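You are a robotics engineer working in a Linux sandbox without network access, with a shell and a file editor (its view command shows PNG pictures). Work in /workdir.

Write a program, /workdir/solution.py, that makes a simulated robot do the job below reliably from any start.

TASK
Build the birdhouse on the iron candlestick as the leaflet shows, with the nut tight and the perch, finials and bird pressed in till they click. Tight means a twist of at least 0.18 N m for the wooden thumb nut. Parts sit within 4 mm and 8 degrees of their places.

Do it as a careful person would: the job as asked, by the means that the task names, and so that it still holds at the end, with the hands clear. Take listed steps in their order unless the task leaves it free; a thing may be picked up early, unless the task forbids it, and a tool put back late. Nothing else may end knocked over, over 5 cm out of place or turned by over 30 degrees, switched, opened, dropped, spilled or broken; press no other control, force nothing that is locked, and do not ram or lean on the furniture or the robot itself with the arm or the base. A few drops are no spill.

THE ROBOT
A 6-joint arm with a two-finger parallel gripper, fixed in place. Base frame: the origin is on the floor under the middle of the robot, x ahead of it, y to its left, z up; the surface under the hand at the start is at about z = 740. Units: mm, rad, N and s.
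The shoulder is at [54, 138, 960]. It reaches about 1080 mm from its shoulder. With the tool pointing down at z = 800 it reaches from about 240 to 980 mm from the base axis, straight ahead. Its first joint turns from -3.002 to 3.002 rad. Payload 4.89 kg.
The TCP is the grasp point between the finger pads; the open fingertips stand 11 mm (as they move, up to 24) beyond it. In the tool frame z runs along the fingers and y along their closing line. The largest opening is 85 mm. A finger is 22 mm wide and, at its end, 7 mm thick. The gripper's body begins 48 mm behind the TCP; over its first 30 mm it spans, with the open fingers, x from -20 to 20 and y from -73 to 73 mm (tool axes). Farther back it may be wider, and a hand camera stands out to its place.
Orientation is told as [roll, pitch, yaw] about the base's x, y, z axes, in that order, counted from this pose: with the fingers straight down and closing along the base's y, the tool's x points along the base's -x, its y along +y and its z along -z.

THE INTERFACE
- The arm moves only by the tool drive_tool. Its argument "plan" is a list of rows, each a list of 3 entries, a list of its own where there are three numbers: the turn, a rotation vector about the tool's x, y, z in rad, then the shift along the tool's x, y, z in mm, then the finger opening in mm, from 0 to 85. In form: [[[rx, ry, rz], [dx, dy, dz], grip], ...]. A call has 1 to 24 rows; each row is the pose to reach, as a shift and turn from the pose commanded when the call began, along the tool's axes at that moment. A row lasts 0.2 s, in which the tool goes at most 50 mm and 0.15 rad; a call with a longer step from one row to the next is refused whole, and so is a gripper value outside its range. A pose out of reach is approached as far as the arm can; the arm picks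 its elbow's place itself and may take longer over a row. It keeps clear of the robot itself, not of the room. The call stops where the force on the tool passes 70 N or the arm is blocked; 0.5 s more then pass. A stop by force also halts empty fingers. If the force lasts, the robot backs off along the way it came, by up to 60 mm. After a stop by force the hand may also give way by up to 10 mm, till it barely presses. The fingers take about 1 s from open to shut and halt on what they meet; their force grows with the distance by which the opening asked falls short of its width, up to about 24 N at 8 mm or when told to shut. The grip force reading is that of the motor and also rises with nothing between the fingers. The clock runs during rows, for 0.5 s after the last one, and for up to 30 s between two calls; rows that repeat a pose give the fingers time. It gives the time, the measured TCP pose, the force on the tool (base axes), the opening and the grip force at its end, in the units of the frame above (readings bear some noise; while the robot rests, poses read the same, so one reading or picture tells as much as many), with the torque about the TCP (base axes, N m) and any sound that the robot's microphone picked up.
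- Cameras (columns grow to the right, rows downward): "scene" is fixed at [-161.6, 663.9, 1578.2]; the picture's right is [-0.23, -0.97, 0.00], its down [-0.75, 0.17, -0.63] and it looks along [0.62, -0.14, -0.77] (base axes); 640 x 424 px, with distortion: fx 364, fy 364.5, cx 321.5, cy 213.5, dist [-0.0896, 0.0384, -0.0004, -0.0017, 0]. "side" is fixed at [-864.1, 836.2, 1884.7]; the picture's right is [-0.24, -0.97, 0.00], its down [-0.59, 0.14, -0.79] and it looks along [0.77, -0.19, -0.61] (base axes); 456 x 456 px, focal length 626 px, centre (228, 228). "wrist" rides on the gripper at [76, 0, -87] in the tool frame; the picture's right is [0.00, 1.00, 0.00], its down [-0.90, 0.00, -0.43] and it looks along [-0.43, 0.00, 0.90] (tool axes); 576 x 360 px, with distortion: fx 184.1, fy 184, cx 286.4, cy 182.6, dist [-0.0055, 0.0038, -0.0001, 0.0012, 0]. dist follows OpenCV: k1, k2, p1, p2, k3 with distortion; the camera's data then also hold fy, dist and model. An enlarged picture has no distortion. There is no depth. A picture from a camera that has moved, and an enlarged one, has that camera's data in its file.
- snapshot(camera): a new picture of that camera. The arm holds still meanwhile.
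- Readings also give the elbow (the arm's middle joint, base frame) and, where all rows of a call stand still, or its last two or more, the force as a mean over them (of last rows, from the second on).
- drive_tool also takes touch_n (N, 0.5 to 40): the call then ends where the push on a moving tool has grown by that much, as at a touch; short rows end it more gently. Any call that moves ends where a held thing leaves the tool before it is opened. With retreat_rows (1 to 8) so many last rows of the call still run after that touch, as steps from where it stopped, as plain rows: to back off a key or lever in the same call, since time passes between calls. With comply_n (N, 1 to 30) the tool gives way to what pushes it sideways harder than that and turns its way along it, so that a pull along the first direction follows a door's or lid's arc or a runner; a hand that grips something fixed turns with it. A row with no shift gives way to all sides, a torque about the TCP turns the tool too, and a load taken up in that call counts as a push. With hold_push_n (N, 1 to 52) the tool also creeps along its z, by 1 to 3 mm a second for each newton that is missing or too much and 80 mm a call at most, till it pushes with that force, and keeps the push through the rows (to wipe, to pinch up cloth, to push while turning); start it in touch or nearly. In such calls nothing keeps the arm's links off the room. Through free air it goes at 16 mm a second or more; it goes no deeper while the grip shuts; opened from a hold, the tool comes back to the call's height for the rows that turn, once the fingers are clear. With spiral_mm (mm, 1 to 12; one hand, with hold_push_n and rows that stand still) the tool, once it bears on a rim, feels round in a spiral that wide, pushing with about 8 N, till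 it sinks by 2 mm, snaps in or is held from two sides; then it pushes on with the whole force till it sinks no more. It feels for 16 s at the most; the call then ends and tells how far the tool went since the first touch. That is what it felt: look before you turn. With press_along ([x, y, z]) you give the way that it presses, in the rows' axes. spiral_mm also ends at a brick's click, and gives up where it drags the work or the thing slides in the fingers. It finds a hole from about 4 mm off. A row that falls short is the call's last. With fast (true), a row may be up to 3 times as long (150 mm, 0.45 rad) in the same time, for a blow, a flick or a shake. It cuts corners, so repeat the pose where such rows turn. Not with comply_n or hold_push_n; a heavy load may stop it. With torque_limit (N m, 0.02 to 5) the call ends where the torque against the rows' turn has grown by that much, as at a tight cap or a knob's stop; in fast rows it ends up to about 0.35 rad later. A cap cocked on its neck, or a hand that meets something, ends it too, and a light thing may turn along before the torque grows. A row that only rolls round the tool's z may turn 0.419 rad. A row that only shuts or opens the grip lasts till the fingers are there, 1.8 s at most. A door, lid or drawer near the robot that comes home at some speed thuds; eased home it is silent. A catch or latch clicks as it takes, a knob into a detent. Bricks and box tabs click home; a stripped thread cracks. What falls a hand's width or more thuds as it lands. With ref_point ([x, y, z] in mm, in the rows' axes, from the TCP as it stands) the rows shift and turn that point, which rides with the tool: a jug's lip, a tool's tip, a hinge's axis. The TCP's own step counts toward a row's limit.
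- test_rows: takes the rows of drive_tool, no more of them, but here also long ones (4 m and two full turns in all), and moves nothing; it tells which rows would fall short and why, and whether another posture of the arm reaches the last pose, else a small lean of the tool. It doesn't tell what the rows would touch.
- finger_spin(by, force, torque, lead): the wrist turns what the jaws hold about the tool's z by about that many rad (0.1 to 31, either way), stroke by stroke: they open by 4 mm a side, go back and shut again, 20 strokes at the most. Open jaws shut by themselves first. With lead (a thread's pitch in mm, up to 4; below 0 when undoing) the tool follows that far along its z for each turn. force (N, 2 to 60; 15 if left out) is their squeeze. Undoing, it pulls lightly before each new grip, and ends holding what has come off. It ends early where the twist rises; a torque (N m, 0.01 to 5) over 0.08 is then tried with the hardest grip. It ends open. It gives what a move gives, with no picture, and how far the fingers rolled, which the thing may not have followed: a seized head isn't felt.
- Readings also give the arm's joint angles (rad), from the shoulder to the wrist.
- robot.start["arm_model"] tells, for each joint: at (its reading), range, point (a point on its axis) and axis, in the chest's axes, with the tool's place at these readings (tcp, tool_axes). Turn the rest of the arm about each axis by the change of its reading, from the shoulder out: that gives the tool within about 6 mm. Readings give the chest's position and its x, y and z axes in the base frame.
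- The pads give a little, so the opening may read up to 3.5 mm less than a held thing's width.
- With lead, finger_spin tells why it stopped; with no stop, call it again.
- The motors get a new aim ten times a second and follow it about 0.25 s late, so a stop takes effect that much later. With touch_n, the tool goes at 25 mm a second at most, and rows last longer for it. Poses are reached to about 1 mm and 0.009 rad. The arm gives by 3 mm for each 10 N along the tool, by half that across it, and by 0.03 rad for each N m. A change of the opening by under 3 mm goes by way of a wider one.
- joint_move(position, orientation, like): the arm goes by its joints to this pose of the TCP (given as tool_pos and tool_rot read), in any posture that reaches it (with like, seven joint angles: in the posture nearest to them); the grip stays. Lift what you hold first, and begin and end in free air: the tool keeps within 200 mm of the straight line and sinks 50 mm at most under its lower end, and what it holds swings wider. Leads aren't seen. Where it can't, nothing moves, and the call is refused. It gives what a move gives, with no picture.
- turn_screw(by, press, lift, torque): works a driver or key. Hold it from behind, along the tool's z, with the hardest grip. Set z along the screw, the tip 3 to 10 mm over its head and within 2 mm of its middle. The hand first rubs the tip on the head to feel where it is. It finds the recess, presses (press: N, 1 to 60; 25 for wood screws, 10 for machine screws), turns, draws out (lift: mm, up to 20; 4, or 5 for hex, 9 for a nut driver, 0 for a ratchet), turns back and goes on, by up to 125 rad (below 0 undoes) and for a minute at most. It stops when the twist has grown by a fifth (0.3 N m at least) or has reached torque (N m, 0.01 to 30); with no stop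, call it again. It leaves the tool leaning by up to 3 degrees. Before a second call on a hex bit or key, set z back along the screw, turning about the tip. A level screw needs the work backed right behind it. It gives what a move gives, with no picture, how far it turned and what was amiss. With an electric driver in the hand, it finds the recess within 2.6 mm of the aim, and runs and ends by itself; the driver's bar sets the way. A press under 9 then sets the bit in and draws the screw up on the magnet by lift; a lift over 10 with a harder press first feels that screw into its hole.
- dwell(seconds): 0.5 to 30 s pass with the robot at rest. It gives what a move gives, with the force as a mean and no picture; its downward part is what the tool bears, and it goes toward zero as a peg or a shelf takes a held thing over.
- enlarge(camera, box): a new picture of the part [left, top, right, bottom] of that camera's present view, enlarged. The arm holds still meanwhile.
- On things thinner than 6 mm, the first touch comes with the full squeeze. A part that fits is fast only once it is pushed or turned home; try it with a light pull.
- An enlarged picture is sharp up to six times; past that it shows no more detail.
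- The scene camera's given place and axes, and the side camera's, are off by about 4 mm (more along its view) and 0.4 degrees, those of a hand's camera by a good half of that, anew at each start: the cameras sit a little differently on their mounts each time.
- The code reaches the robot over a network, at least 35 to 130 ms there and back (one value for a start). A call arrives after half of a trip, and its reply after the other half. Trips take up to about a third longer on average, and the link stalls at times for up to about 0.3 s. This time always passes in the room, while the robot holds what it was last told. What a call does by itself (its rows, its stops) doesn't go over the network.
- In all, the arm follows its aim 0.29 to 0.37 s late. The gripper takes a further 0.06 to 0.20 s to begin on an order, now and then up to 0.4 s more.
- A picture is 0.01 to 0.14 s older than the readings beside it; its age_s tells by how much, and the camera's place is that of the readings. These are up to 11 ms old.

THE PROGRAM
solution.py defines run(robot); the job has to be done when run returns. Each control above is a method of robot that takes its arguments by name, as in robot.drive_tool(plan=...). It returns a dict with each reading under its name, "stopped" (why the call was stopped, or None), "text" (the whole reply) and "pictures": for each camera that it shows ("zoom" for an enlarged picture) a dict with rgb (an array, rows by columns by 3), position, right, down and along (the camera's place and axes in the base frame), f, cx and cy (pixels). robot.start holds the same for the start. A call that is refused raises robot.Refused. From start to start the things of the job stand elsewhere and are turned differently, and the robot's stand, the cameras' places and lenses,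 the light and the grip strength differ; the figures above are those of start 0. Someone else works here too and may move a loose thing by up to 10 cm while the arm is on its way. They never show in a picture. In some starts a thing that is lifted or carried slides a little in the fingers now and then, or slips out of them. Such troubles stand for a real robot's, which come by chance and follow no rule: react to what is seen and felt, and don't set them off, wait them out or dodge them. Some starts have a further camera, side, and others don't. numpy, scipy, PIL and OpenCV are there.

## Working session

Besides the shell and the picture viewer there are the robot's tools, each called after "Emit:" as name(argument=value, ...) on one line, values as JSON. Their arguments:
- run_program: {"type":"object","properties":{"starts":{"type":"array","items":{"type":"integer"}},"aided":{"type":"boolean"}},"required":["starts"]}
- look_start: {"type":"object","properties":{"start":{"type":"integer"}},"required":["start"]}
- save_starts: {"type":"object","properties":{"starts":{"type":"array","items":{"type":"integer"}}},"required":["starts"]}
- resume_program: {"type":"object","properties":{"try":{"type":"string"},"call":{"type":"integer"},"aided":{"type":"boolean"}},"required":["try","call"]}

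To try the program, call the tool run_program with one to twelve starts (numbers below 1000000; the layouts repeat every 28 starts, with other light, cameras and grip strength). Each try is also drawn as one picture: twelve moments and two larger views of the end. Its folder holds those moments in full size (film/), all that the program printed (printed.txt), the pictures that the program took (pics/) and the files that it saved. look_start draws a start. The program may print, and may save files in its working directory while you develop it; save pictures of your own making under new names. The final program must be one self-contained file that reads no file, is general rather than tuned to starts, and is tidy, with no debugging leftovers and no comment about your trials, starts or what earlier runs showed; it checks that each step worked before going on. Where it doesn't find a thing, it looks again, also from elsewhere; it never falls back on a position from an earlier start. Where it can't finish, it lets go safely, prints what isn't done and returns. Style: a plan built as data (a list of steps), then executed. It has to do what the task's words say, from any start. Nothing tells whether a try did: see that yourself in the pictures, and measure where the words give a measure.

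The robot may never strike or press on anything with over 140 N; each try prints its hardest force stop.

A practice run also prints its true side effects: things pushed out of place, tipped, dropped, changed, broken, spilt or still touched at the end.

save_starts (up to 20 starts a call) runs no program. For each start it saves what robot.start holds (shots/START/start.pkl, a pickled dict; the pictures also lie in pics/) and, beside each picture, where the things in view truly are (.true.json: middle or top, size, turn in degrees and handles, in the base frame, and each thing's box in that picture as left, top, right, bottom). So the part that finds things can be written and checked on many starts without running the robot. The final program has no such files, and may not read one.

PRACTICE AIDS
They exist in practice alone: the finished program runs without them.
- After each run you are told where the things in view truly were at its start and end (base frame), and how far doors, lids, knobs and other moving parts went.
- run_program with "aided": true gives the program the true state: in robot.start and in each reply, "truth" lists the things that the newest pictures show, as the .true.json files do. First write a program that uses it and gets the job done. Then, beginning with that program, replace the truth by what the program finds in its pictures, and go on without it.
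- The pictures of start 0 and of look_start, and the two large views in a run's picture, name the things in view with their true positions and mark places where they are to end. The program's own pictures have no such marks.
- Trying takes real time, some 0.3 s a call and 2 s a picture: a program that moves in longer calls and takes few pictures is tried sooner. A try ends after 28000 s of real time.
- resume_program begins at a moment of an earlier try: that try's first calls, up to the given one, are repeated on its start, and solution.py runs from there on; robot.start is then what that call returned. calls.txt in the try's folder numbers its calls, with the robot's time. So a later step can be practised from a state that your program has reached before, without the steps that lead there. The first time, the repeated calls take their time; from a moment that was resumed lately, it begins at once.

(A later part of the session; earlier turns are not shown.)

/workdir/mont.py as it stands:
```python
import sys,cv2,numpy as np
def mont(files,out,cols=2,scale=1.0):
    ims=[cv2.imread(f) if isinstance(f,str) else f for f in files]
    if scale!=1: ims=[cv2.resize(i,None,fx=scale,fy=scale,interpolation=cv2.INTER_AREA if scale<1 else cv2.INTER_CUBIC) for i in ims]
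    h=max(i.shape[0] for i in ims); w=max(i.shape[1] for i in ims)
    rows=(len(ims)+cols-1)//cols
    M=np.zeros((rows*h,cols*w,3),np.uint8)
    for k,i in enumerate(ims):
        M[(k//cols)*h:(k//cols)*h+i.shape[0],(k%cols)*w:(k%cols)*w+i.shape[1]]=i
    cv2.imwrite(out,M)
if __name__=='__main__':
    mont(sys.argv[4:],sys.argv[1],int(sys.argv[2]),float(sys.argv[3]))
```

```bash
cd /workdir && cat src/e_plan.py
```

```text
# ---------------------------------------------------------------- the plan

@dataclass
class Spot:
    """A place for a part: on which thing (None: the table) and where on it.

    The part slides in by the depth along its own z, and may lean about its x by the play while it does.
    """
    base: str | None
    pose: Pose
    depth: float = 0.0
    play: float = 0.0


@dataclass
class Step:
    shape: Shape
    spot: Spot
    finish: str = "set"


PLAN = [
    Step(FLOOR, Spot("candlestick", at(z=SEAT_Z), 21)),
    Step(NUT, Spot("floor", at(), STUD_Z - SEAT_Z), "screw"),
    Step(BACK_GABLE, Spot("floor", at(0, GABLE_Y, 0, 180), 11, 3)),
    Step(FRONT_GABLE, Spot("floor", at(0, -GABLE_Y), 11, 3)),
    *[Step(WALL, Spot("floor", at(x, 0, 0, 90), 66)) for x in (WALL_X, -WALL_X)],
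    Step(PERCH, Spot("front gable", at(0, -6, PERCH_Z) @ turn("x", 90), 11), "click"),
    *[Step(PICKET, Spot("floor", at(x, PICKET_Y, -11), 11, 3)) for x in PICKET_XS],
    Step(ROOF, Spot("floor", at(z=56.4), 16)),
    *[Step(FINIAL, Spot("roof", at(0, y, RIDGE_Z), 11), "click") for y in (FINIAL_Y, -FINIAL_Y)],
    Step(BIRD, Spot("roof", at(z=RIDGE_Z), 11), "click"),
]

# Where each part stands in its rack or tray.
HOMES = {name: Spot(group[0][0], pose, 14 if shape is WALL else 11, 0 if group[0][1] is TRAY else 3)
         for group in GROUPS for name, shape, pose in group[1:]}


# ---------------------------------------------------------------- grasps

@dataclass
class Grasp:
    """The tool's pose in a part's frame, the width held, and how much less it is liked than the best."""
    tool: Pose
    width: float
    cost: float
    shallow: bool = False


def pinches(point, beyond, width, tilts=(0,), leans=(0,), yaw=0, cost=0.0):
    """Grasps whose fingertips pass a point of the part by some way, with the hand either way round.

    Untilted, the fingers point down and close along y, turned by the yaw. The hand tilts about the closing line
    and leans across it.
    """
    return [Grasp(at(*point, yaw) @ turn("y", tilt) @ turn("x", lean) @ at(z=fingertip(width) - beyond, yaw=flip) @ DOWN,
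                  width, cost + (tilt / 35) ** 2 + abs(lean) / 8)
            for tilt in tilts for lean in leans for flip in (0, 180)]


def edge_pinches(point, thickness, tilts, leans):
    """Grasps on the rim of a board with the hand leaning: so shallow that the board wedges without turning."""
    grasps = []
    for tilt, lean in itertools.product(tilts, leans):
        a = math.radians(abs(lean))
        depth = thickness * max(0.58, math.tan(a + 0.08))
        middle = np.array(point) + turn("y", tilt) @ (-Z * depth / 2)
        grasps += pinches(middle, (depth * math.cos(a) - thickness * math.sin(a)) / 2,
                          thickness * math.cos(a) + depth * math.sin(a), [tilt], [lean], cost=3 + (lean / 20) ** 2)
    return [replace(grasp, shallow=True) for grasp in grasps]


def both(*angles):
    return sorted({s * a for a in angles for s in (-1, 1)})


GABLE_GRASPS = [*pinches((0, 0, 107), 11, 12, both(0, 15, 30, 45)),
                *[g for s in (-1, 1) for g in pinches((s * 18, 0, 84), 6, 12, (s * 15, s * 30, s * 45), cost=1)],
                *edge_pinches((0, 0, PEAK_Z), 12, both(0, 20, 40), both(5, 10, 15, 20, 25, 30, 35))]
GRASPS = {
    FLOOR: [*pinches((0, -63.2, 8), 5.5, 40, yaw=90), *pinches((0, -63.2, 8), 2, 40, both(15, 30), yaw=90, cost=1),
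            *pinches((0, -63.2, 8), 5.5, 16.5, cost=1)],
    NUT: pinches((0, 0, 9), 6, 34),
    BACK_GABLE: GABLE_GRASPS,
    FRONT_GABLE: GABLE_GRASPS,
    WALL: [*[g for x in (-15, 0, 15) for g in pinches((x, 0, 66), 10, 6, both(0, 12, 24, 36), cost=abs(x) / 20)],
           *edge_pinches((0, 0, 77), 6, [0], both(5, 10, 15, 20, 25))],
    PERCH: [g for g in pinches((0, 0, 33.2), 8, 16, (30, 38, 45)) if g.tool.R[2, 0] > 0],
    PICKET: [*pinches((0, 0, 36), 8, 6), *pinches((0, 0, 35), 4, 6, both(15, 25, 35)),
             *pinches((0, 0, 34), 1.5, 6, both(45, 55)), *pinches((0, 0, 29), 0, 14, both(50, 60), yaw=90)],
    ROOF: pinches((0, 0, 83), 9, 19, both(0, 15, 30), yaw=90),
    FINIAL: pinches((0, 0, 17), 9, 17, both(0, 12, 24, 36)),
    BIRD: pinches((1.7, 0, 20.8), 9, 23, both(0, 15, 30), both(0, 8, 16)),
}


# ---------------------------------------------------------------- keeping clear

APPROACH_GAP, RELEASE_GAP, LINK_RADIUS, REGRASP_COST = 16.0, 7.0, 62.0, 6.0


def back_off(tool, distance):
    """The pose that far back along the fingers, drawn in as far as the arm's reach demands."""
    return drawn_in(tool @ at(z=-distance))


def posture_cost(tool):
    """Prefers a wrist far from its stop, the camera uppermost, and fingers that point away from the robot."""
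    if not reachable(tool):
        return math.inf
    joints, slack = joints_for(tool)
    return ((joints[5] / 3) ** 4 + max(0, -tool.R[2, 0]) + max(0, 1 - slack / 12)
            + 0.5 * math.hypot(*tool.R[:2, 2]) - 0.5 * tool.R[:, 2] @ outward(tool.p))


@dataclass
class Move:
    """How to take a part to a spot. The spin renames the part's symmetry; the leans use the play at either end."""
    cost: float
    spot: Spot = None
    grasp: Grasp = None
    spin: Pose = None
    pick_lean: Pose = None
    put_lean: Pose = None


class Scene:
    """Where the things on the table are, and how the hand can move among them."""

    def __init__(self, table):
        self.table, self.things, self.spots = table, {}, dict(HOMES)

    def others(self, *things):
        return [t for t in self.things.values() if t.name not in {thing.name for thing in things}]

    def spot_of(self, part):
        return self.spots.get(part.name) or Spot(None, part.pose)

    def carrier(self, thing):
        base = self.spot_of(thing).base
        return self.carrier(self.things[base]) if base else thing

    def group(self, thing):
        """All that stands together with a thing, the carrier first."""
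        carrier = self.carrier(thing)
        return [carrier] + [t for t in self.others(carrier) if self.carrier(t) is carrier]

    def pose_of(self, spot):
        return self.things[spot.base].pose @ spot.pose if spot.base else spot.pose

    def room(self, tool, opening, obstacles, far, load=None):
        """The least room, up to far, round the hand, the arm's wrist and a load: (shape, pose in the hand)."""
        bodies = [hand_at(tool, opening)] + ([Thing("load", load[0], tool @ load[1])] if load else [])
        links = arm_at(joints_for(tool)[0])[1]
        gaps = [far, links[:, 2].min() - self.table - LINK_RADIUS]
        gaps += [body.corners()[:, 2].min() - self.table for body in bodies]
        for thing in obstacles:
            gaps += [body.gap(thing, far) for body in bodies]
            gaps.append(thing.shape.distance(thing.pose.inverse() @ links, far + LINK_RADIUS) - LINK_RADIUS)
        return min(gaps)

    def crowding(self, part, depth, tool, width, opening):
        """How cramped it is to come to a part, grasp it and slide it out, or the reverse."""
        lifted = tool.moved(part.pose.R[:, 2] * (depth + 4))
        if not reachable(tool) or not reachable(lifted):
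            return math.inf
        others, room = self.others(part), 6.0
        for pose, size, obstacles in ((tool, opening, others), (tool, width, others), (lifted, width, others),
                                      (back_off(tool, 20), opening, [part, *others])):
            room = self.room(pose, size, obstacles, room)
            if room < 1.5:
                return math.inf
        if hand_at(tool, width + 4).gap(part, 1) < 0.5:
            return math.inf
        return (6 - room) / 3

    def best_end(self, part, pose, spot, grasp, gap):
        """The cheapest way to have a grasp on a part at one end of a move: (cost, spin, lean)."""
        ways = [(posture_cost(pose @ lean @ spin @ grasp.tool) + lean.angle() / 5, spin, lean)
                for spin in (turn("z", a) for a in TURNS.get(part.shape, [0]))
                for lean in (turn("x", a) for a in both(0, 0 if grasp.shallow else spot.play))]
        best = (math.inf, None, None)
        for cost, spin, lean in sorted(ways, key=lambda way: way[0]):
            if cost < best[0] - 0.1:
                cost += self.crowding(Thing(part.name, part.shape, pose @ lean), spot.depth,
                                      pose @ lean @ spin @ grasp.tool, grasp.width, min(85, grasp.width + gap))
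                best = min(best, (cost, spin, lean), key=lambda way: way[0])
        return best

    def best_move(self, part, source, spot, limit=math.inf):
        """The best way, if any costs less than the limit, to take a part from the source spot to another."""
        best = Move(limit)
        for grasp in sorted(GRASPS[part.shape], key=lambda g: g.cost):
            if grasp.cost < best.cost - 0.1:
                pick, first, pick_lean = self.best_end(part, part.pose, source, grasp, APPROACH_GAP)
                if grasp.cost + pick < best.cost:
                    put, second, put_lean = self.best_end(part, self.pose_of(spot), spot, grasp, RELEASE_GAP)
                    if grasp.cost + pick + put < best.cost:
                        spin = first @ second.inverse()
                        best = Move(grasp.cost + pick + put, spot, replace(grasp, tool=second @ grasp.tool),
                                    spin, spin.inverse() @ pick_lean @ spin, put_lean)
        return best if best.grasp else Move(math.inf)

    def stations(self, part):
        """Vacant spots where a part can stand while the hand changes its grasp."""
        kinds = {FRONT_GABLE, BACK_GABLE} if part.shape in (FRONT_GABLE, BACK_GABLE) else {part.shape}
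        spots = [spot for name, spot in HOMES.items() if self.things[name].shape in kinds]
        if len(kinds) > 1:
            spots += [step.spot for step in PLAN if step.shape in kinds]
            spots += [Spot(s.base, s.pose @ at(yaw=180), s.depth, s.play) for s in spots]
        return [spot for spot in spots
                if all(np.linalg.norm(t.pose.p - self.pose_of(spot).p) > 10 for t in self.things.values())]

    def next_move(self, part, spot):
        """The move that takes a part to a spot, or to a station on the way where that is better."""
        source = self.spot_of(part)
        best = self.best_move(part, source, spot)
        total = best.cost
        for station in self.stations(part) if total > REGRASP_COST else ():
            first = self.best_move(part, source, station, total - REGRASP_COST)
            if first.grasp:
                waiting = Thing(part.name, part.shape, self.pose_of(station))
                second = self.best_move(waiting, station, spot, total - REGRASP_COST - first.cost)
                if second.grasp:
                    best, total = first, first.cost + second.cost + REGRASP_COST
        if not best.grasp:
            raise Trouble(f"the hand cannot get at the {part.name}")
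        return best

    def route(self, start, goal, opening, obstacles, load):
        """The lowest way from one tool pose to another that keeps well clear: up, across and down."""
        ends = [(pose, self.room(pose, opening, obstacles, 25, load)) for pose in (start, goal)]
        best = (-math.inf, None)
        for height in max(start.p[2], goal.p[2]) + np.arange(0, 330, 30):
            up, down = rise(start, height), [goal, *rise(goal, height)][::-1]
            legs, spare = [up, swing((up or [start])[-1], down[0]), down[1:]], 0.0
            for pose in itertools.chain(*legs):
                wanted = min(25, *(room - 1 + 0.2 * np.linalg.norm(pose.p - end.p) for end, room in ends))
                spare = min(spare, self.room(pose, opening, obstacles, wanted, load) - wanted)
                if spare < best[0]:
                    break
            best = max(best, (spare, legs), key=lambda b: b[0])
            if spare > -0.1:
                break
        if best[0] < -12:
            raise Trouble("there is no clear way for the hand")
        return best[1]
```

```bash
cd /workdir && cat src/f_build.py dev/harness.py dev/log.py dev/off.py
```

```text
# ---------------------------------------------------------------- building

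class Dropped(Trouble):
    """The part has left the fingers."""


SURE, FAIR = 0.45, 0.28
OVERVIEWS = ((0, 750), (0, 600), (18, 700), (-18, 700), (10, 880), (-10, 880))
NUDGES = ((0, 0), (0, 0), (1.3, 0), (-1.3, 0), (0, 1.3), (0, -1.3), (2.6, 0), (-2.6, 0), (0, 2.6), (0, -2.6))


class Builder:
    def __init__(self, robot):
        self.robot, self.arm, self.scene = robot, Arm(robot), Scene(TABLE_Z)
        self.held, self.in_hand, self.held_width, self.built = None, None, 0.0, []
        camera = robot.start["pictures"]["scene"]
        position, along = np.array(camera["position"]), np.array(camera["along"])
        self.bearing = polar(position + along * (TABLE_Z - position[2]) / along[2])[1]

    # -- going about

    def go(self, poses, stride, **options):
        """Follows the poses, minding the part in the hand. Returns whether the hand was stopped."""
        stopped = self.arm.follow(poses, stride, **options)
        if self.held:
            self.held.pose = self.arm.tool @ self.in_hand
            if self.arm.opening < max(2, self.held_width - 5):
                raise Dropped(f"the {self.held.name} slipped out")
        return bool(stopped)

    def travel(self, goal):
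        load = self.held and (self.held.shape, self.in_hand)
        obstacles = self.scene.others(self.held) if self.held else self.scene.others()
        for leg in self.scene.route(self.arm.aim, goal, max(self.arm.opening, self.arm.grip), obstacles, load):
            if leg and self.go(leg, 30 if self.held else 45):
                raise Trouble("the hand was stopped on its way")

    def table_point(self, radius, aside=0.0):
        return at(*SHOULDER[:2], self.scene.table, self.bearing + aside) @ (X * radius)

    # -- finding things

    def look(self, things, margin=12.0):
        self.arm.rest()
        return self.arm.look(np.concatenate([t.corners() for t in things]), margin)

    def overview(self, aside, radius):
        self.travel(viewpoint(self.table_point(radius, aside), 660, self.bearing + aside, -20, 15))
        self.arm.rest()
        return self.arm.panorama()

    def match(self, things, view, spread, reach, start=Pose(), frame=None):
        """Fits things to a view from a first guess at their motion. Returns how well they fit, and the motion."""
        def moved(motion):
            return [Thing(t.name, t.shape, motion @ t.pose) for t in things]

        others = self.scene.others(*things)
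        motion, quality = fit(moved(start), [view], others, start @ (frame or things[0].pose), spread, reach)
        return quality * math.sqrt(view.coloured(moved(motion @ start), others)), motion @ start

    def adopt(self, things, matches, least=FAIR):
        """Moves the things as the best of the matches says, if that is good enough."""
        score, motion = max(matches, key=lambda m: m[0], default=(0, None))
        if score >= least:
            for thing in things:
                thing.pose = motion @ thing.pose
        return score >= least

    def search(self, things, view, region, least=FAIR):
        trials = guesses(view, things, self.scene.others(*things), region)
        return self.adopt(things, [self.match(things, view, ROUGHLY_ON_TABLE, 5, m) for m in trials], least)

    def survey(self):
        """Finds the kit on the table."""
        missing = [[Thing(name, shape, at(z=TABLE_Z) @ pose) for name, shape, pose in group] for group in GROUPS]
        for number, (aside, radius) in enumerate(OVERVIEWS):
            view = self.overview(aside, radius)
            for group in list(missing):
                region = (self.table_point(800), 520)
                if group[0].shape is LEAFLET and "wall rack" in self.scene.things:
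                    region = (self.scene.things["wall rack"].pose.p + 150 * outward(region[0]), 250)
                if self.search(group, view, region):
                    self.scene.things.update({t.name: t for t in group})
                    missing.remove(group)
            if not missing:
                return view
        raise Trouble("could not find the " + ", ".join(group[0].name for group in missing))

    def calibrate(self, overview):
        """Learns how the camera sits on the hand, and the table's height, from several views of the floor."""
        floor, views = self.scene.things["floor"], []
        for yaw, tilt, aside in (-70, 0, -20), (0, -28, 0), (0, 0, 25), (70, 0, 20):
            self.travel(viewpoint(floor.middle(), 270, polar(floor.pose.p)[1] + yaw, tilt, 10, aside))
            views.append(self.look([floor], 20))
        fingers = Thing("hand", Shape(pads(self.arm.opening)), self.arm.tool)
        correction, floor.pose = calibrate(floor, views, self.arm.look(fingers.corners(), 8), fingers)
        self.arm.mount, overview.camera = self.arm.mount @ correction, overview.camera @ correction
        rise = floor.corners()[:, 2].min() - self.scene.table
        self.scene.table += rise
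        for group in GROUPS[1:]:
            things = [self.scene.things[name] for name, _, _ in group]
            level = at(*things[0].pose.p[:2], self.scene.table, things[0].pose.yaw())
            for thing, (_, _, pose) in zip(things, group):
                thing.pose = level @ pose
            self.adopt(things, [self.match(things, overview, ON_TABLE, 7)])

    def locate(self, thing, reach=8):
        """Makes sure of where a thing and all that stands with it are. Returns whether they are where they were."""
        things, before = self.scene.group(thing), thing.corners()
        view = self.look(things, 20)
        first = self.match(things, view, ON_TABLE, reach)
        if not self.adopt(things, [first], SURE):
            region = (things[0].pose.p, things[0].shape.radius + 130)
            trials = guesses(view, things, self.scene.others(*things), region)
            if not self.adopt(things, [first, *(self.match(things, view, ON_TABLE, 5, m) for m in trials)]):
                if not any(self.search(things, self.overview(*place), region) for place in OVERVIEWS):
                    raise Trouble(f"the {things[0].name} is not to be found")
                return False
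        return abs(thing.corners() - before).max() < 20

    def inspect(self):
        """Finds how the part sits in the fingers."""
        part, frame = self.held, self.arm.tool @ at(z=15)
        view = self.look([part])
        frame, part.pose = self.arm.tool @ at(z=15), self.arm.tool @ self.in_hand
        steady = self.match([part], view, (0.4, 0.4, 0.3, 1, 1, 1), 1.5, frame=frame)
        slid = self.match([part], view, (4, 1, 4, 3, 8, 3), 6, frame=frame)
        if not self.adopt([part], [steady, (slid[0] - 0.08, slid[1])]):
            raise Trouble(f"the {part.name} cannot be made out in the fingers")
        self.in_hand = self.arm.tool.inverse() @ part.pose

    def vantage(self, things, tool):
        """The tool pose if the things show from it; else one nearby from which the load hides less of them."""
        def seen(pose):
            view = View(self.robot.start["pictures"]["wrist"]["rgb"], wide["f"], (wide["cx"], wide["cy"]),
                        pose @ self.arm.mount, hand_at(pose, self.arm.opening))
            others = [*self.scene.others(self.held), Thing("load", self.held.shape, pose @ self.in_hand)]
            return sum(t.shape.weight[view.shown(t, others)].sum() for t in things)

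        wide, centre = self.robot.start["pictures"]["wrist"], things[0].pose.p * (1, 1, 0)
        poses = [at(*centre, yaw) @ Pose(-centre) @ tool @ at(x, y, -30) for yaw in (0, 90, 180, 270)
                 for x, y in ((-90, 0), (-140, 0), (-90, 70), (-90, -70))]
        poses = [pose for pose in poses if reachable(pose, 10) and self.scene.room(
            pose, self.arm.opening, self.scene.others(self.held), 20, (self.held.shape, self.in_hand)) >= 20]
        return max([tool, *poses], key=lambda pose: seen(pose) * (2 if pose is tool else 1))

    # -- handling parts

    def pick(self, part, move):
        """Grasps a part and draws it out of its spot."""
        arm, grasp, depth = self.arm, move.grasp, self.scene.spot_of(part).depth

        def tool():
            return part.pose @ move.pick_lean @ grasp.tool

        part.pose = part.pose @ move.spin
        arm.grip = min(85, grasp.width + APPROACH_GAP)
        self.travel(back_off(tool(), 65))
        if not self.locate(part):
            raise Trouble(f"the {part.name} has been moved")
        self.go([back_off(tool(), 40), back_off(tool(), 18)], 20)
        blocked = self.go([tool()], 5, touch_n=6)
        if not blocked:
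            planned = tool()
            blocked = not self.adopt([part], [self.match([part], self.look([part]), (1.5, 1.5, 0.3, 2, 1, 1.5), 3)])
            blocked = blocked or np.linalg.norm(tool().p - planned.p) > 5
        for _ in range(3):
            if not blocked and np.linalg.norm(tool().p - arm.tool.p) > 1:
                self.go([tool()], 5)
        if not blocked:
            arm.set_grip(0)
        if blocked or not -4.5 < arm.opening - grasp.width < 2.5:
            self.withdraw(min(85, grasp.width + APPROACH_GAP))
            raise Trouble(f"the {part.name} could not be grasped")
        slip = (tool().inverse() @ arm.tool).p * (1, 0, 1)
        self.held, self.in_hand, self.held_width = part, (grasp.tool @ Pose(slip)).inverse(), arm.opening
        self.scene.spots[part.name] = None
        way = (part.pose @ move.pick_lean).R[:, 2] if depth else Z
        self.go([arm.aim.moved(way * (depth + 4)), drawn_in(arm.aim.moved(way * (depth + 4) + Z * 8))], 6)

    def withdraw(self, opening, distance=60):
        self.held = None
        self.arm.set_grip(opening)
        self.go([back_off(self.arm.aim, d) for d in (20, distance)], 15)

    def line_up(self, move):
        """Carries the part to just before its spot, and makes sure of both."""
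        spot = move.spot
        base = self.scene.things[spot.base]

        def hover():
            return drawn_in(self.scene.pose_of(spot) @ move.put_lean @ at(z=spot.depth + 14) @ self.in_hand.inverse())

        for _ in range(3):
            pose = hover()
            lookout = self.vantage(self.scene.group(base), pose) if self.held.shape in (FLOOR, ROOF) else pose
            self.travel(lookout)
            if self.locate(base, 4):
                break
        else:
            raise Trouble(f"the {base.name} does not stay put")
        if base.shape in (FRONT_GABLE, ROOF):
            self.adopt([base], [self.match([base], self.look([base]), (1, 1, 0.3, 1.5, 0.5, 1), 2)], SURE)
        if lookout is not pose:
            self.travel(hover())
        self.inspect()

    def depth_left(self, goal):
        return (goal.inverse() @ self.held.pose).p[2]

    def insert(self, move):
        """Slides the part into its spot by touch, trying again a little aside where it lands on the rim."""
        goal, depth = self.scene.pose_of(move.spot) @ move.put_lean, move.spot.depth
        for nudge in NUDGES:
            def tool(height):
                return goal @ at(*nudge, height) @ self.in_hand.inverse()

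            self.go([tool(depth + 3)], 8)
            self.go([tool(-2)], 2 if depth < 30 else 4, touch_n=6)
            if self.depth_left(goal) < max(2, depth - 4 if self.held.shape in (PERCH, FINIAL, BIRD) else 0):
                return goal
            self.go([self.arm.aim.moved(goal.R[:, 2] * (depth + 4 - self.depth_left(goal)))], 6)
            self.inspect()
        raise Trouble(f"the {self.held.name} does not go in")

    def set(self, move):
        self.insert(move)

    def screw(self, move):
        """Sets the nut on the stud and spins it tight."""
        goal = self.scene.pose_of(move.spot)
        stud = goal @ at(z=move.spot.depth)
        tool = (stud @ move.grasp.tool).moved(stud.p - stud @ move.grasp.tool @ self.in_hand.p)
        self.go([tool.moved(Z * 4)], 8)
        self.go([tool.moved(-Z * 4)], 2, touch_n=4)
        nut, self.held = self.held, None
        for _ in range(5):
            self.arm.read(self.robot.finger_spin(by=31, force=15, torque=0.25, lead=1.25))
            self.arm.aim, self.arm.grip = self.arm.tool, self.arm.opening
            if self.arm.reply["stopped"]:
                break
        nut.pose = goal
        if "torque" not in (self.arm.reply["stopped"] or "") or (goal.inverse() @ self.arm.tool @ self.in_hand).p[2] > 3:
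            raise Trouble("the nut does not come tight")

    def click(self, move):
        """Sets a peg in its hole and presses till it clicks."""
        goal = self.insert(move)
        for force in 12, 20, 30:
            self.go([self.arm.aim.moved(-goal.R[:, 2] * (self.depth_left(goal) + 0.3 * force))], 1, touch_n=force)
            if "click" in str(self.arm.reply.get("heard")):
                return
        raise Trouble(f"the {self.held.name} does not click")

    def check(self, part, spot):
        """Looks whether the part sits in its spot."""
        goal = part.pose = self.scene.pose_of(spot)
        self.scene.spots[part.name] = spot
        spread = (2, 2, 1, 0.1, 0.1, 0.1) if part.shape is NUT else (2, 2, 1, 2, 2, 2)
        found = self.adopt([part], [self.match([part], self.look([part]), spread, 3)])
        error = goal.inverse() @ part.pose
        if not found or np.linalg.norm(error @ part.shape.middle - part.shape.middle) > 3.5 or error.angle() > 7:
            raise Trouble(f"the {part.name} does not sit right")

    def do(self, step):
        scene = self.scene
        if step.shape is FLOOR:
            self.face_robot(scene.things[step.spot.base])
        part = min((t for t in scene.things.values() if t.shape is step.shape and t not in self.built),
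                   key=lambda t: polar(t.pose.p)[0])
        for _ in range(6):
            move = scene.next_move(part, step.spot)
            try:
                self.pick(part, move)
            except Dropped:
                raise
            except Trouble:
                continue
            self.line_up(move)
            getattr(self, step.finish if move.spot is step.spot else "set")(move)
            self.withdraw(min(85, max(self.arm.grip, move.grasp.width + RELEASE_GAP)))
            self.check(part, move.spot)
            if move.spot is step.spot:
                self.built.append(part)
                return
        raise Trouble(f"the {part.name} could not be put in place")

    def face_robot(self, candlestick):
        """Of the four ways that the house can sit on the square boss, chooses the one with its front to the robot."""
        candlestick.pose = max((candlestick.pose @ at(yaw=a) for a in (0, 90, 180, 270)),
                               key=lambda pose: pose.R[:, 1] @ outward(pose.p))


def run(robot):
    builder = Builder(robot)
    builder.calibrate(builder.survey())
    for step in PLAN:
        builder.do(step)


# ---- dev harness
import pickle as _pk, os as _os, time as _time
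np.set_printoptions(precision=2, suppress=True, linewidth=170)
Pose.__repr__ = lambda s: f"<{s.p} {Rotation.from_matrix(s.R).as_euler('xyz', degrees=True)}>"
_N = [0]
def overlay(view, things, others=(), s=1.5, colour=(0, 255, 255)):
    im = cv2.resize(view.rgb[..., ::-1], None, fx=s, fy=s, interpolation=cv2.INTER_CUBIC)
    for t in things:
        for uv in view.project(t.pose @ t.shape.points[view.shown(t, [*others, *things])]):
            cv2.circle(im, tuple(np.round(((uv + .5) * s - .5) * 16).astype(int)), 14, colour, -1, cv2.LINE_AA, 4)
    return im
def show(view, things, others=(), tag=''):
    _N[0] += 1
    cv2.imwrite(f'v{_N[0]:03d}_{tag.replace(" ", "_")}.jpg', overlay(view, things, others), [1, 88])
def say(arm, tag=''):
    r = arm.reply
    extra = {k: v for k, v in r.items() if k not in ('stopped', 'time_s', 'tool_pos', 'tool_rot', 'force', 'torque', 'grip_width', 'gripper_force', 'joint angles', 'elbow', 'chest position', 'chest axes', 'text', 'pictures', 'truth', 'arm_model') and not k.startswith(('joints allow', 'stopped in'))}
    print(tag, '| t', r['time_s'], arm.tool @ DOWN.inverse(), 'F', arm.force, 'T', r.get('torque'), 'w', arm.opening, 'gf', r.get('gripper_force'), 'stop', (r['stopped'] or '')[:75], extra or '')
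def scene_view(arm, point, size=250, cam='scene'):
    c = arm.robot.start['pictures'][cam] if cam in arm.robot.start['pictures'] else None
    U, _, V = np.linalg.svd(np.array([c['right'], c['down'], c['along']], float).T); P = Pose(c['position'], U @ V)
    l = P.inverse() @ np.asarray(point, float); uv = l[:2] / l[2]
    if 'dist' in c: r2 = uv @ uv; uv = uv * (1 + c['dist'][0] * r2 + c['dist'][1] * r2 * r2)
    uv = uv * c['f'] + [c['cx'], c['cy']]; wh = np.array(c['rgb'].shape[1::-1], float); h = wh / 2 * min(1, max(1 / 6, size * c['f'] / l[2] / wh[1]))
    uv = np.clip(uv, h, wh - h)
    p = arm.robot.enlarge(camera=cam, box=[float(v) for v in np.r_[uv - h, uv + h]])['pictures']['zoom']
    U, _, V = np.linalg.svd(np.array([p['right'], p['down'], p['along']], float).T)
    return View(p['rgb'], p['f'], (p['cx'] - .5, p['cy'] - .5), Pose(p['position'], U @ V), Thing('none', NUT, at()))
def seeds(start):
    """group poses from the saved truth of a layout"""
    import json, glob
    T = {}
    for f in glob.glob(f'/workdir/shots/{start % 28}/pics/*.true.json'):
        for t in json.load(open(f))['things']: T[(t['name'], tuple(t['centre']))] = t
    T = list(T.values()); z = 740.4
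    def all_(n): return [t for t in T if n in t['name']]
    def P(t): return at(*t['centre'][:2], z, t['yaw'])
    def mean(ts): return at(*np.mean([t['centre'][:2] for t in ts], 0), z, ts[0]['yaw'])
    G = {'floor': P(all_('floor')[0]) @ at(0, 22), 'candlestick': P(all_('candle')[0]), 'nut': P(all_('nut')[0]), 'roof': P(all_('roof')[0]),
         'gable rack': mean(all_('gable')) @ at(0, -2.5), 'wall rack': mean(all_('wall')), 'picket rack': mean(all_('picket'))}
    if all_('perch'): G['tray'] = P(all_('perch')[0]) @ at(24, 40)
    return {n: Thing(n, s, G[g[0][0]] @ p) for g in GROUPS if g[0][0] in G for n, s, p in g}
def which(robot):
    """layout number, from the truth of an aided run"""
    c = [t for t in robot.start['truth'] if 'candle' in t['name'] or 'roof' in t['name'] or 'floor' in t['name']][0]
    n = 'candlestick' if 'candle' in c['name'] else 'roof' if 'roof' in c['name'] else 'floor'
    return min(range(14), key=lambda s: np.linalg.norm(seeds(s)[n].middle()[:2] - c['centre'][:2]) + abs(seeds(s)[n].pose.yaw() - c['yaw']))
def dump(out, name='views.pkl'):
    _pk.dump({k: [(v.rgb, v.focal, v.centre, (v.camera.p, v.camera.R), (v.hand.pose.p, v.hand.pose.R)) for v in vs] for k, vs in out.items()}, open(name, 'wb'))


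# ---- dev logging
import traceback as _tb, sys as _sys
_LOG = open('log.txt', 'w'); _CALLS = [0]; _T0 = _time.time()
def log(*a): print(*a, file=_LOG, flush=True)
class Spy:
    def __init__(s, r): s.r, s.start, s.Refused = r, r.start, r.Refused
    def __getattr__(s, n):
        def call(**k):
            d = getattr(s.r, n)(**k); _CALLS[0] += 1
            if n not in ('enlarge', 'dwell') or d.get('heard'):
                o = {a: b for a, b in k.items() if a != 'plan'}
                log(f"    #{_CALLS[0]} t{d['time_s']} {n[:5]} {len(k.get('plan', []))} {o or ''} p{d['tool_pos']} F{d['force']} w{d['grip_width']}", (d['stopped'] or '')[:60], d.get('heard') or '', d['text'][-330:] if 'spiral_mm' in k else '')
            return d
        return call
def _pp(P): return ' '.join('%.1f' % v for v in P.p) + ' / ' + ' '.join('%.1f' % v for v in np.degrees(P.rotvec()))
def _wrap(cls, name, before=None, after=None):
    f = getattr(cls, name)
    def g(self, *a, **k):
        c = before(self, *a, **k) if before else None
        try: r = f(self, *a, **k)
        except Trouble as e:
            if not getattr(e, 'told', 0): e.told = 1; log('  !!', name, type(e).__name__, e); print(f'#{_CALLS[0]}', name, type(e).__name__, e)
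            raise
        if after: after(self, r, c, *a, **k)
        return r
    setattr(cls, name, g)
_LAST = {}
def _m(self, r, c, things, view, *a, **k): _LAST['view'] = view
_wrap(Builder, 'match', after=_m)
def _ab(self, things, matches, least=FAIR): return things[0].pose
def _aa(self, r, c, things, matches, least=FAIR):
    v = _LAST.get('view')
    if v is not None and v.rgb.shape[1] < 1000: show(v, things, self.scene.others(*things), _sys._getframe(2).f_code.co_name + '_' + things[0].name + ('' if r else '_FAIL'))
    log(f'  v{_N[0]} {_sys._getframe(2).f_code.co_name} {things[0].name}', 'ok' if r else 'FAIL', ' '.join('%.2f' % m[0] for m in matches[:8]), '|', _pp(c.inverse() @ things[0].pose))
_wrap(Builder, 'adopt', _ab, _aa)
_VIEWS = []
def _la(self, r, c, *a, **k):
    _pk.dump((r.rgb, r.focal, r.centre, (r.camera.p, r.camera.R), (r.hand.pose.p, r.hand.pose.R), self.arm.opening, _state(self)), open(f'w{_CALLS[0]:04d}.pkl', 'wb'))
def _state(b):
    t = lambda P: (P.p, P.R)
    return dict(W={n: t(x.pose) for n, x in b.scene.things.items()}, spots={n: s and (s.base, t(s.pose), s.depth, s.play) for n, s in b.scene.spots.items()}, table=b.scene.table, mount=t(b.arm.mount), aim=t(b.arm.aim), grip=b.arm.grip,
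                held=b.held and b.held.name, in_hand=b.in_hand and t(b.in_hand), width=b.held_width, built=[x.name for x in b.built], bearing=b.bearing)
def restore(b, st):
    shapes = {n: s for g in GROUPS for n, s, p in g}
    b.scene.things = {n: Thing(n, shapes[n], Pose(*p)) for n, p in st['W'].items()}
    b.scene.spots = {n: s and Spot(s[0], Pose(*s[1]), *s[2:]) for n, s in st['spots'].items()}
    b.scene.table, b.arm.mount, b.arm.aim, b.arm.grip, b.bearing = st['table'], Pose(*st['mount']), Pose(*st['aim']), st['grip'], st['bearing']
    b.held, b.in_hand, b.held_width, b.built = st['held'] and b.scene.things[st['held']], st['in_hand'] and Pose(*st['in_hand']), st['width'], [b.scene.things[n] for n in st['built']]
_wrap(Builder, 'look', after=_la); _wrap(Builder, 'overview', after=_la)
def _sv(self, r, c): cv2.imwrite('survey.jpg', overlay(r, self.scene.others(), s=1)[::-1, ::-1])
_wrap(Builder, 'survey', after=_sv)
_wrap(Builder, 'calibrate', after=lambda self, r, c, *a: log('  mount', _pp(CAMERA_MOUNT.inverse() @ self.arm.mount), 'table %.1f' % self.scene.table))
def _pb(self, part, move):
    z, y = move.grasp.tool.R[:, 2], move.grasp.tool.R[:, 1]
    log(f'PICK {part.name} -> {move.spot.base} cost {move.cost:.1f} off {math.degrees(math.acos(-z[2])):.0f} lean {math.degrees(math.asin(y[2])):.0f} w{move.grasp.width:.0f} play {move.pick_lean.angle():.0f} {move.put_lean.angle():.0f} real {_time.time() - _T0:.0f}')
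_wrap(Builder, 'pick', _pb)
for _n in ('line_up', 'set', 'screw', 'click', 'check', 'travel', 'inspect'): _wrap(Builder, _n)
_wrap(Builder, 'depth_left', after=lambda self, r, c, goal: log('  left', _pp(goal.inverse() @ self.held.pose)))
def _db(self, step): _pk.dump(_state(self), open(f'step{PLAN.index(step):02d}_{_CALLS[0]}.pkl', 'wb')); log('STEP', PLAN.index(step), 'call', _CALLS[0])
_wrap(Builder, 'do', _db)
_run = run
def run(robot):
    try: _run(Spy(robot))
    except Trouble as e: print('GAVE UP', e)
    except Exception: print(_tb.format_exc()[-700:])
    print('calls', _CALLS[0], 'real %.0f' % (_time.time() - _T0))
import glob,sys,pickle
sys.path.insert(0,'/workdir')
for f in sorted(glob.glob('/workdir/src/*.py'))+['/workdir/dev/harness.py']: exec(compile(open(f).read(),f,'exec'))
from mont import mont
def load(path):
    D=pickle.load(open(path,'rb'))
    return {k:[View(r,f,c,Pose(*cam),hand_at(Pose(*h),85)) for r,f,c,cam,h in vs] for k,vs in D.items()}
def old(p):
    T=Pose(*p['tool']); return View(p['rgb'],p['f'],(p['cx']-.5,p['cy']-.5),T@CAMERA_MOUNT,hand_at(T,p['w']))
```

```bash
cd /workdir && cat runs/018_start1/log.txt | cut -c1-220 | tail -60; ls runs/018_start1 | head -80
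```

```text
    #1 t1.9 drive 6  p[572.8, 288.9, 1251.8] F[0.6, 0.8, -0.3] w85.3   
    #2 t5.1 drive 12  p[442.1, 346.2, 1251.7] F[0.3, 0.0, 0.1] w85.3   
  v0 search floor ok 0.62 0.41 0.34 0.33 0.19 0.15 | 332.8 609.2 -2.5 / 0.1 0.1 141.7
  v0 search candlestick ok 0.54 0.53 0.46 0.52 0.18 0.19 | 612.5 650.0 -6.5 / -0.0 -0.3 -165.0
  v0 search roof ok 0.75 0.72 0.31 0.34 0.34 0.20 | 666.5 385.8 -2.4 / 0.1 0.0 34.4
  v0 search gable rack ok 0.44 0.70 0.13 0.18 0.16 0.15 | 489.5 884.1 -3.4 / 0.2 -0.1 -29.6
  v0 search wall rack ok 0.40 0.39 0.00 0.15 0.06 0.17 | 835.7 499.1 -1.9 / 0.2 -0.4 148.5
  v0 search leaflet ok 0.36 0.78 0.41 0.36 0.46 0.41 | 832.0 656.9 -1.3 / -0.5 0.1 -37.1
  v0 search picket rack ok 0.66 0.66 0.00 0.00 0.00 0.30 | 739.3 248.5 -2.0 / 0.1 0.1 -52.5
  v0 search tray ok 0.44 0.15 0.18 0.19 0.16 0.17 | 272.7 820.9 -2.2 / 0.1 -0.1 -54.1
  v0 search nut ok 0.51 0.53 0.54 0.53 0.53 0.53 | 468.8 459.7 0.5 / 0.0 0.1 156.5
    #10 t26.9 drive 13  p[339.5, 668.3, 1252.3] F[0.1, 0.9, 0.6] w85.3   
    #11 t30.4 drive 14  p[359.9, 718.6, 908.2] F[0.0, 0.6, -0.2] w85.3   
    #14 t34.9 drive 13  p[314.9, 554.8, 909.2] F[0.3, 0.2, -1.1] w85.3   
    #15 t35.9 drive 1  p[314.8, 555.8, 905.6] F[-0.1, 0.5, -1.0] w85.3   
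    #18 t39.4 drive 8  p[454.5, 589.0, 904.5] F[-0.1, 0.0, -0.1] w85.3   
    #19 t40.3 drive 1  p[454.4, 589.3, 898.7] F[-1.0, 0.3, -0.5] w85.3   
    #22 t42.5 drive 1  p[454.4, 589.0, 907.7] F[0.2, -0.1, -0.1] w85.3   
    #23 t47.2 drive 20  p[405.3, 698.5, 907.5] F[-0.3, -0.8, -0.3] w85.3   
  v0 calibrate candlestick ok 0.46 | -0.1 -0.1 -0.1 / 0.0 -0.0 0.3
  v0 calibrate roof ok 0.74 | 1.7 0.8 0.0 / 0.0 -0.0 -0.3
  v0 calibrate gable rack ok 0.69 | 0.4 4.2 -0.0 / 0.0 -0.0 -0.1
  v0 calibrate wall rack ok 0.40 | -1.0 -0.2 -0.0 / 0.0 0.0 -0.4
  v0 calibrate leaflet ok 0.58 | 0.3 5.4 0.1 / 0.0 -0.0 -0.1
  v0 calibrate picket rack ok 0.66 | -0.6 1.1 0.0 / 0.0 0.0 -0.3
  v0 calibrate tray ok 0.39 | -2.6 2.8 0.0 / 0.0 -0.0 0.3
  v0 calibrate nut ok 0.55 | 0.5 -3.7 0.0 / 0.0 -0.0 -0.0
  mount 1.5 -0.2 -1.0 / -0.3 -0.1 0.2 table 738.7
STEP 0 call 26
PICK floor -> candlestick cost 0.6 off 0 lean 0 w40 play 0 0 real 84
    #27 t53.2 drive 14  p[372.1, 661.2, 907.8] F[0.3, -1.0, -0.3] w56.2   
    #28 t54.5 drive 3  p[372.6, 660.5, 839.8] F[-1.4, -0.3, -0.1] w56.2   
  v1 locate floor ok 0.58 | 0.0 0.5 -0.1 / -0.0 -0.0 0.1
    #31 t57.3 drive 4  p[372.8, 660.7, 794.1] F[0.1, 0.0, -0.3] w56.2   
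    #32 t58.8 drive 4 {'touch_n': 6} p[371.7, 661.0, 775.2] F[0.4, 0.3, -0.3] w56.2   
  v2 pick floor ok 0.64 | -0.0 0.9 0.1 / -0.2 0.1 -0.0
    #35 t61.4 drive 1  p[371.8, 661.1, 775.4] F[0.6, 0.5, -0.1] w40.1   
    #36 t62.7 drive 3  p[371.8, 661.1, 787.5] F[-0.3, -0.1, -1.8] w40.1   
    #37 t64.8 drive 6  p[372.1, 661.5, 914.8] F[-0.6, 0.5, -1.0] w40.1   
    #38 t69.3 drive 19  p[509.7, 645.4, 914.9] F[-0.9, -0.5, -2.0] w40.1   
    #39 t71.2 drive 6  p[551.3, 632.8, 914.4] F[0.3, 0.3, -1.2] w40.1   
    #40 t72.4 drive 2  p[551.4, 633.9, 885.3] F[0.4, -0.4, -1.4] w40.1   
  v3 locate candlestick FAIL 0.00 | 0.0 0.0 0.0 / 0.0 0.0 0.0
  v4 locate candlestick FAIL 0.00 | 0.0 0.0 0.0 / 0.0 0.0 0.0
    #43 t77.9 drive 18  p[505.2, 573.9, 1250.7] F[1.3, 0.9, -2.0] w40.1   
    #44 t83.5 drive 24  p[501.1, 452.4, 1292.9] F[1.1, -0.4, -1.3] w40.1   
    #45 t86.4 drive 11  p[441.6, 347.2, 1251.2] F[-0.1, 0.9, -1.8] w40.1   
  v5 search candlestick FAIL  | 0.0 0.0 0.0 / 0.0 0.0 0.0
    #53 t90.5 drive 8  p[331.5, 245.9, 1250.8] F[-0.3, -0.1, -1.5] w40.1   
  v6 search candlestick FAIL  | 0.0 0.0 0.0 / 0.0 0.0 0.0
    #61 t94.9 drive 9  p[291.1, 404.3, 1250.8] F[0.4, 0.4, -1.5] w40.1   
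  v7 search candlestick FAIL  | 0.0 0.0 0.0 / 0.0 0.0 0.0
    #69 t100.6 drive 16  p[485.2, 190.8, 1251.0] F[0.3, -0.1, -1.4] w40.1   
  v8 search candlestick FAIL  | 0.0 0.0 0.0 / 0.0 0.0 0.0
    #77 t106.7 drive 18  p[456.4, 510.7, 1251.2] F[0.0, -0.4, -1.4] w40.1   
  v9 search candlestick FAIL  | 0.0 0.0 0.0 / 0.0 0.0 0.0
    #85 t111.6 drive 12  p[607.0, 343.9, 1250.6] F[-0.2, -0.9, -0.7] w40.1   
  v10 search candlestick FAIL  | 0.0 0.0 0.0 / 0.0 0.0 0.0
  !! line_up Trouble the candlestick is not to be found
calls.txt
film
film.png
log.txt
pics
printed.txt
solution.py
step00_26.pkl
survey.jpg
v001_locate_floor.jpg
v002_pick_floor.jpg
v003_locate_candlestick_FAIL.jpg
v004_locate_candlestick_FAIL.jpg
v005_search_candlestick_FAIL.jpg
v006_search_candlestick_FAIL.jpg
v007_search_candlestick_FAIL.jpg
v008_search_candlestick_FAIL.jpg
v009_search_candlestick_FAIL.jpg
v010_search_candlestick_FAIL.jpg
w0009.pkl
w0013.pkl
w0017.pkl
w0021.pkl
w0025.pkl
w0030.pkl
w0034.pkl
w0042.pkl
w0052.pkl
w0060.pkl
w0068.pkl
w0076.pkl
w0084.pkl
w0092.pkl
```

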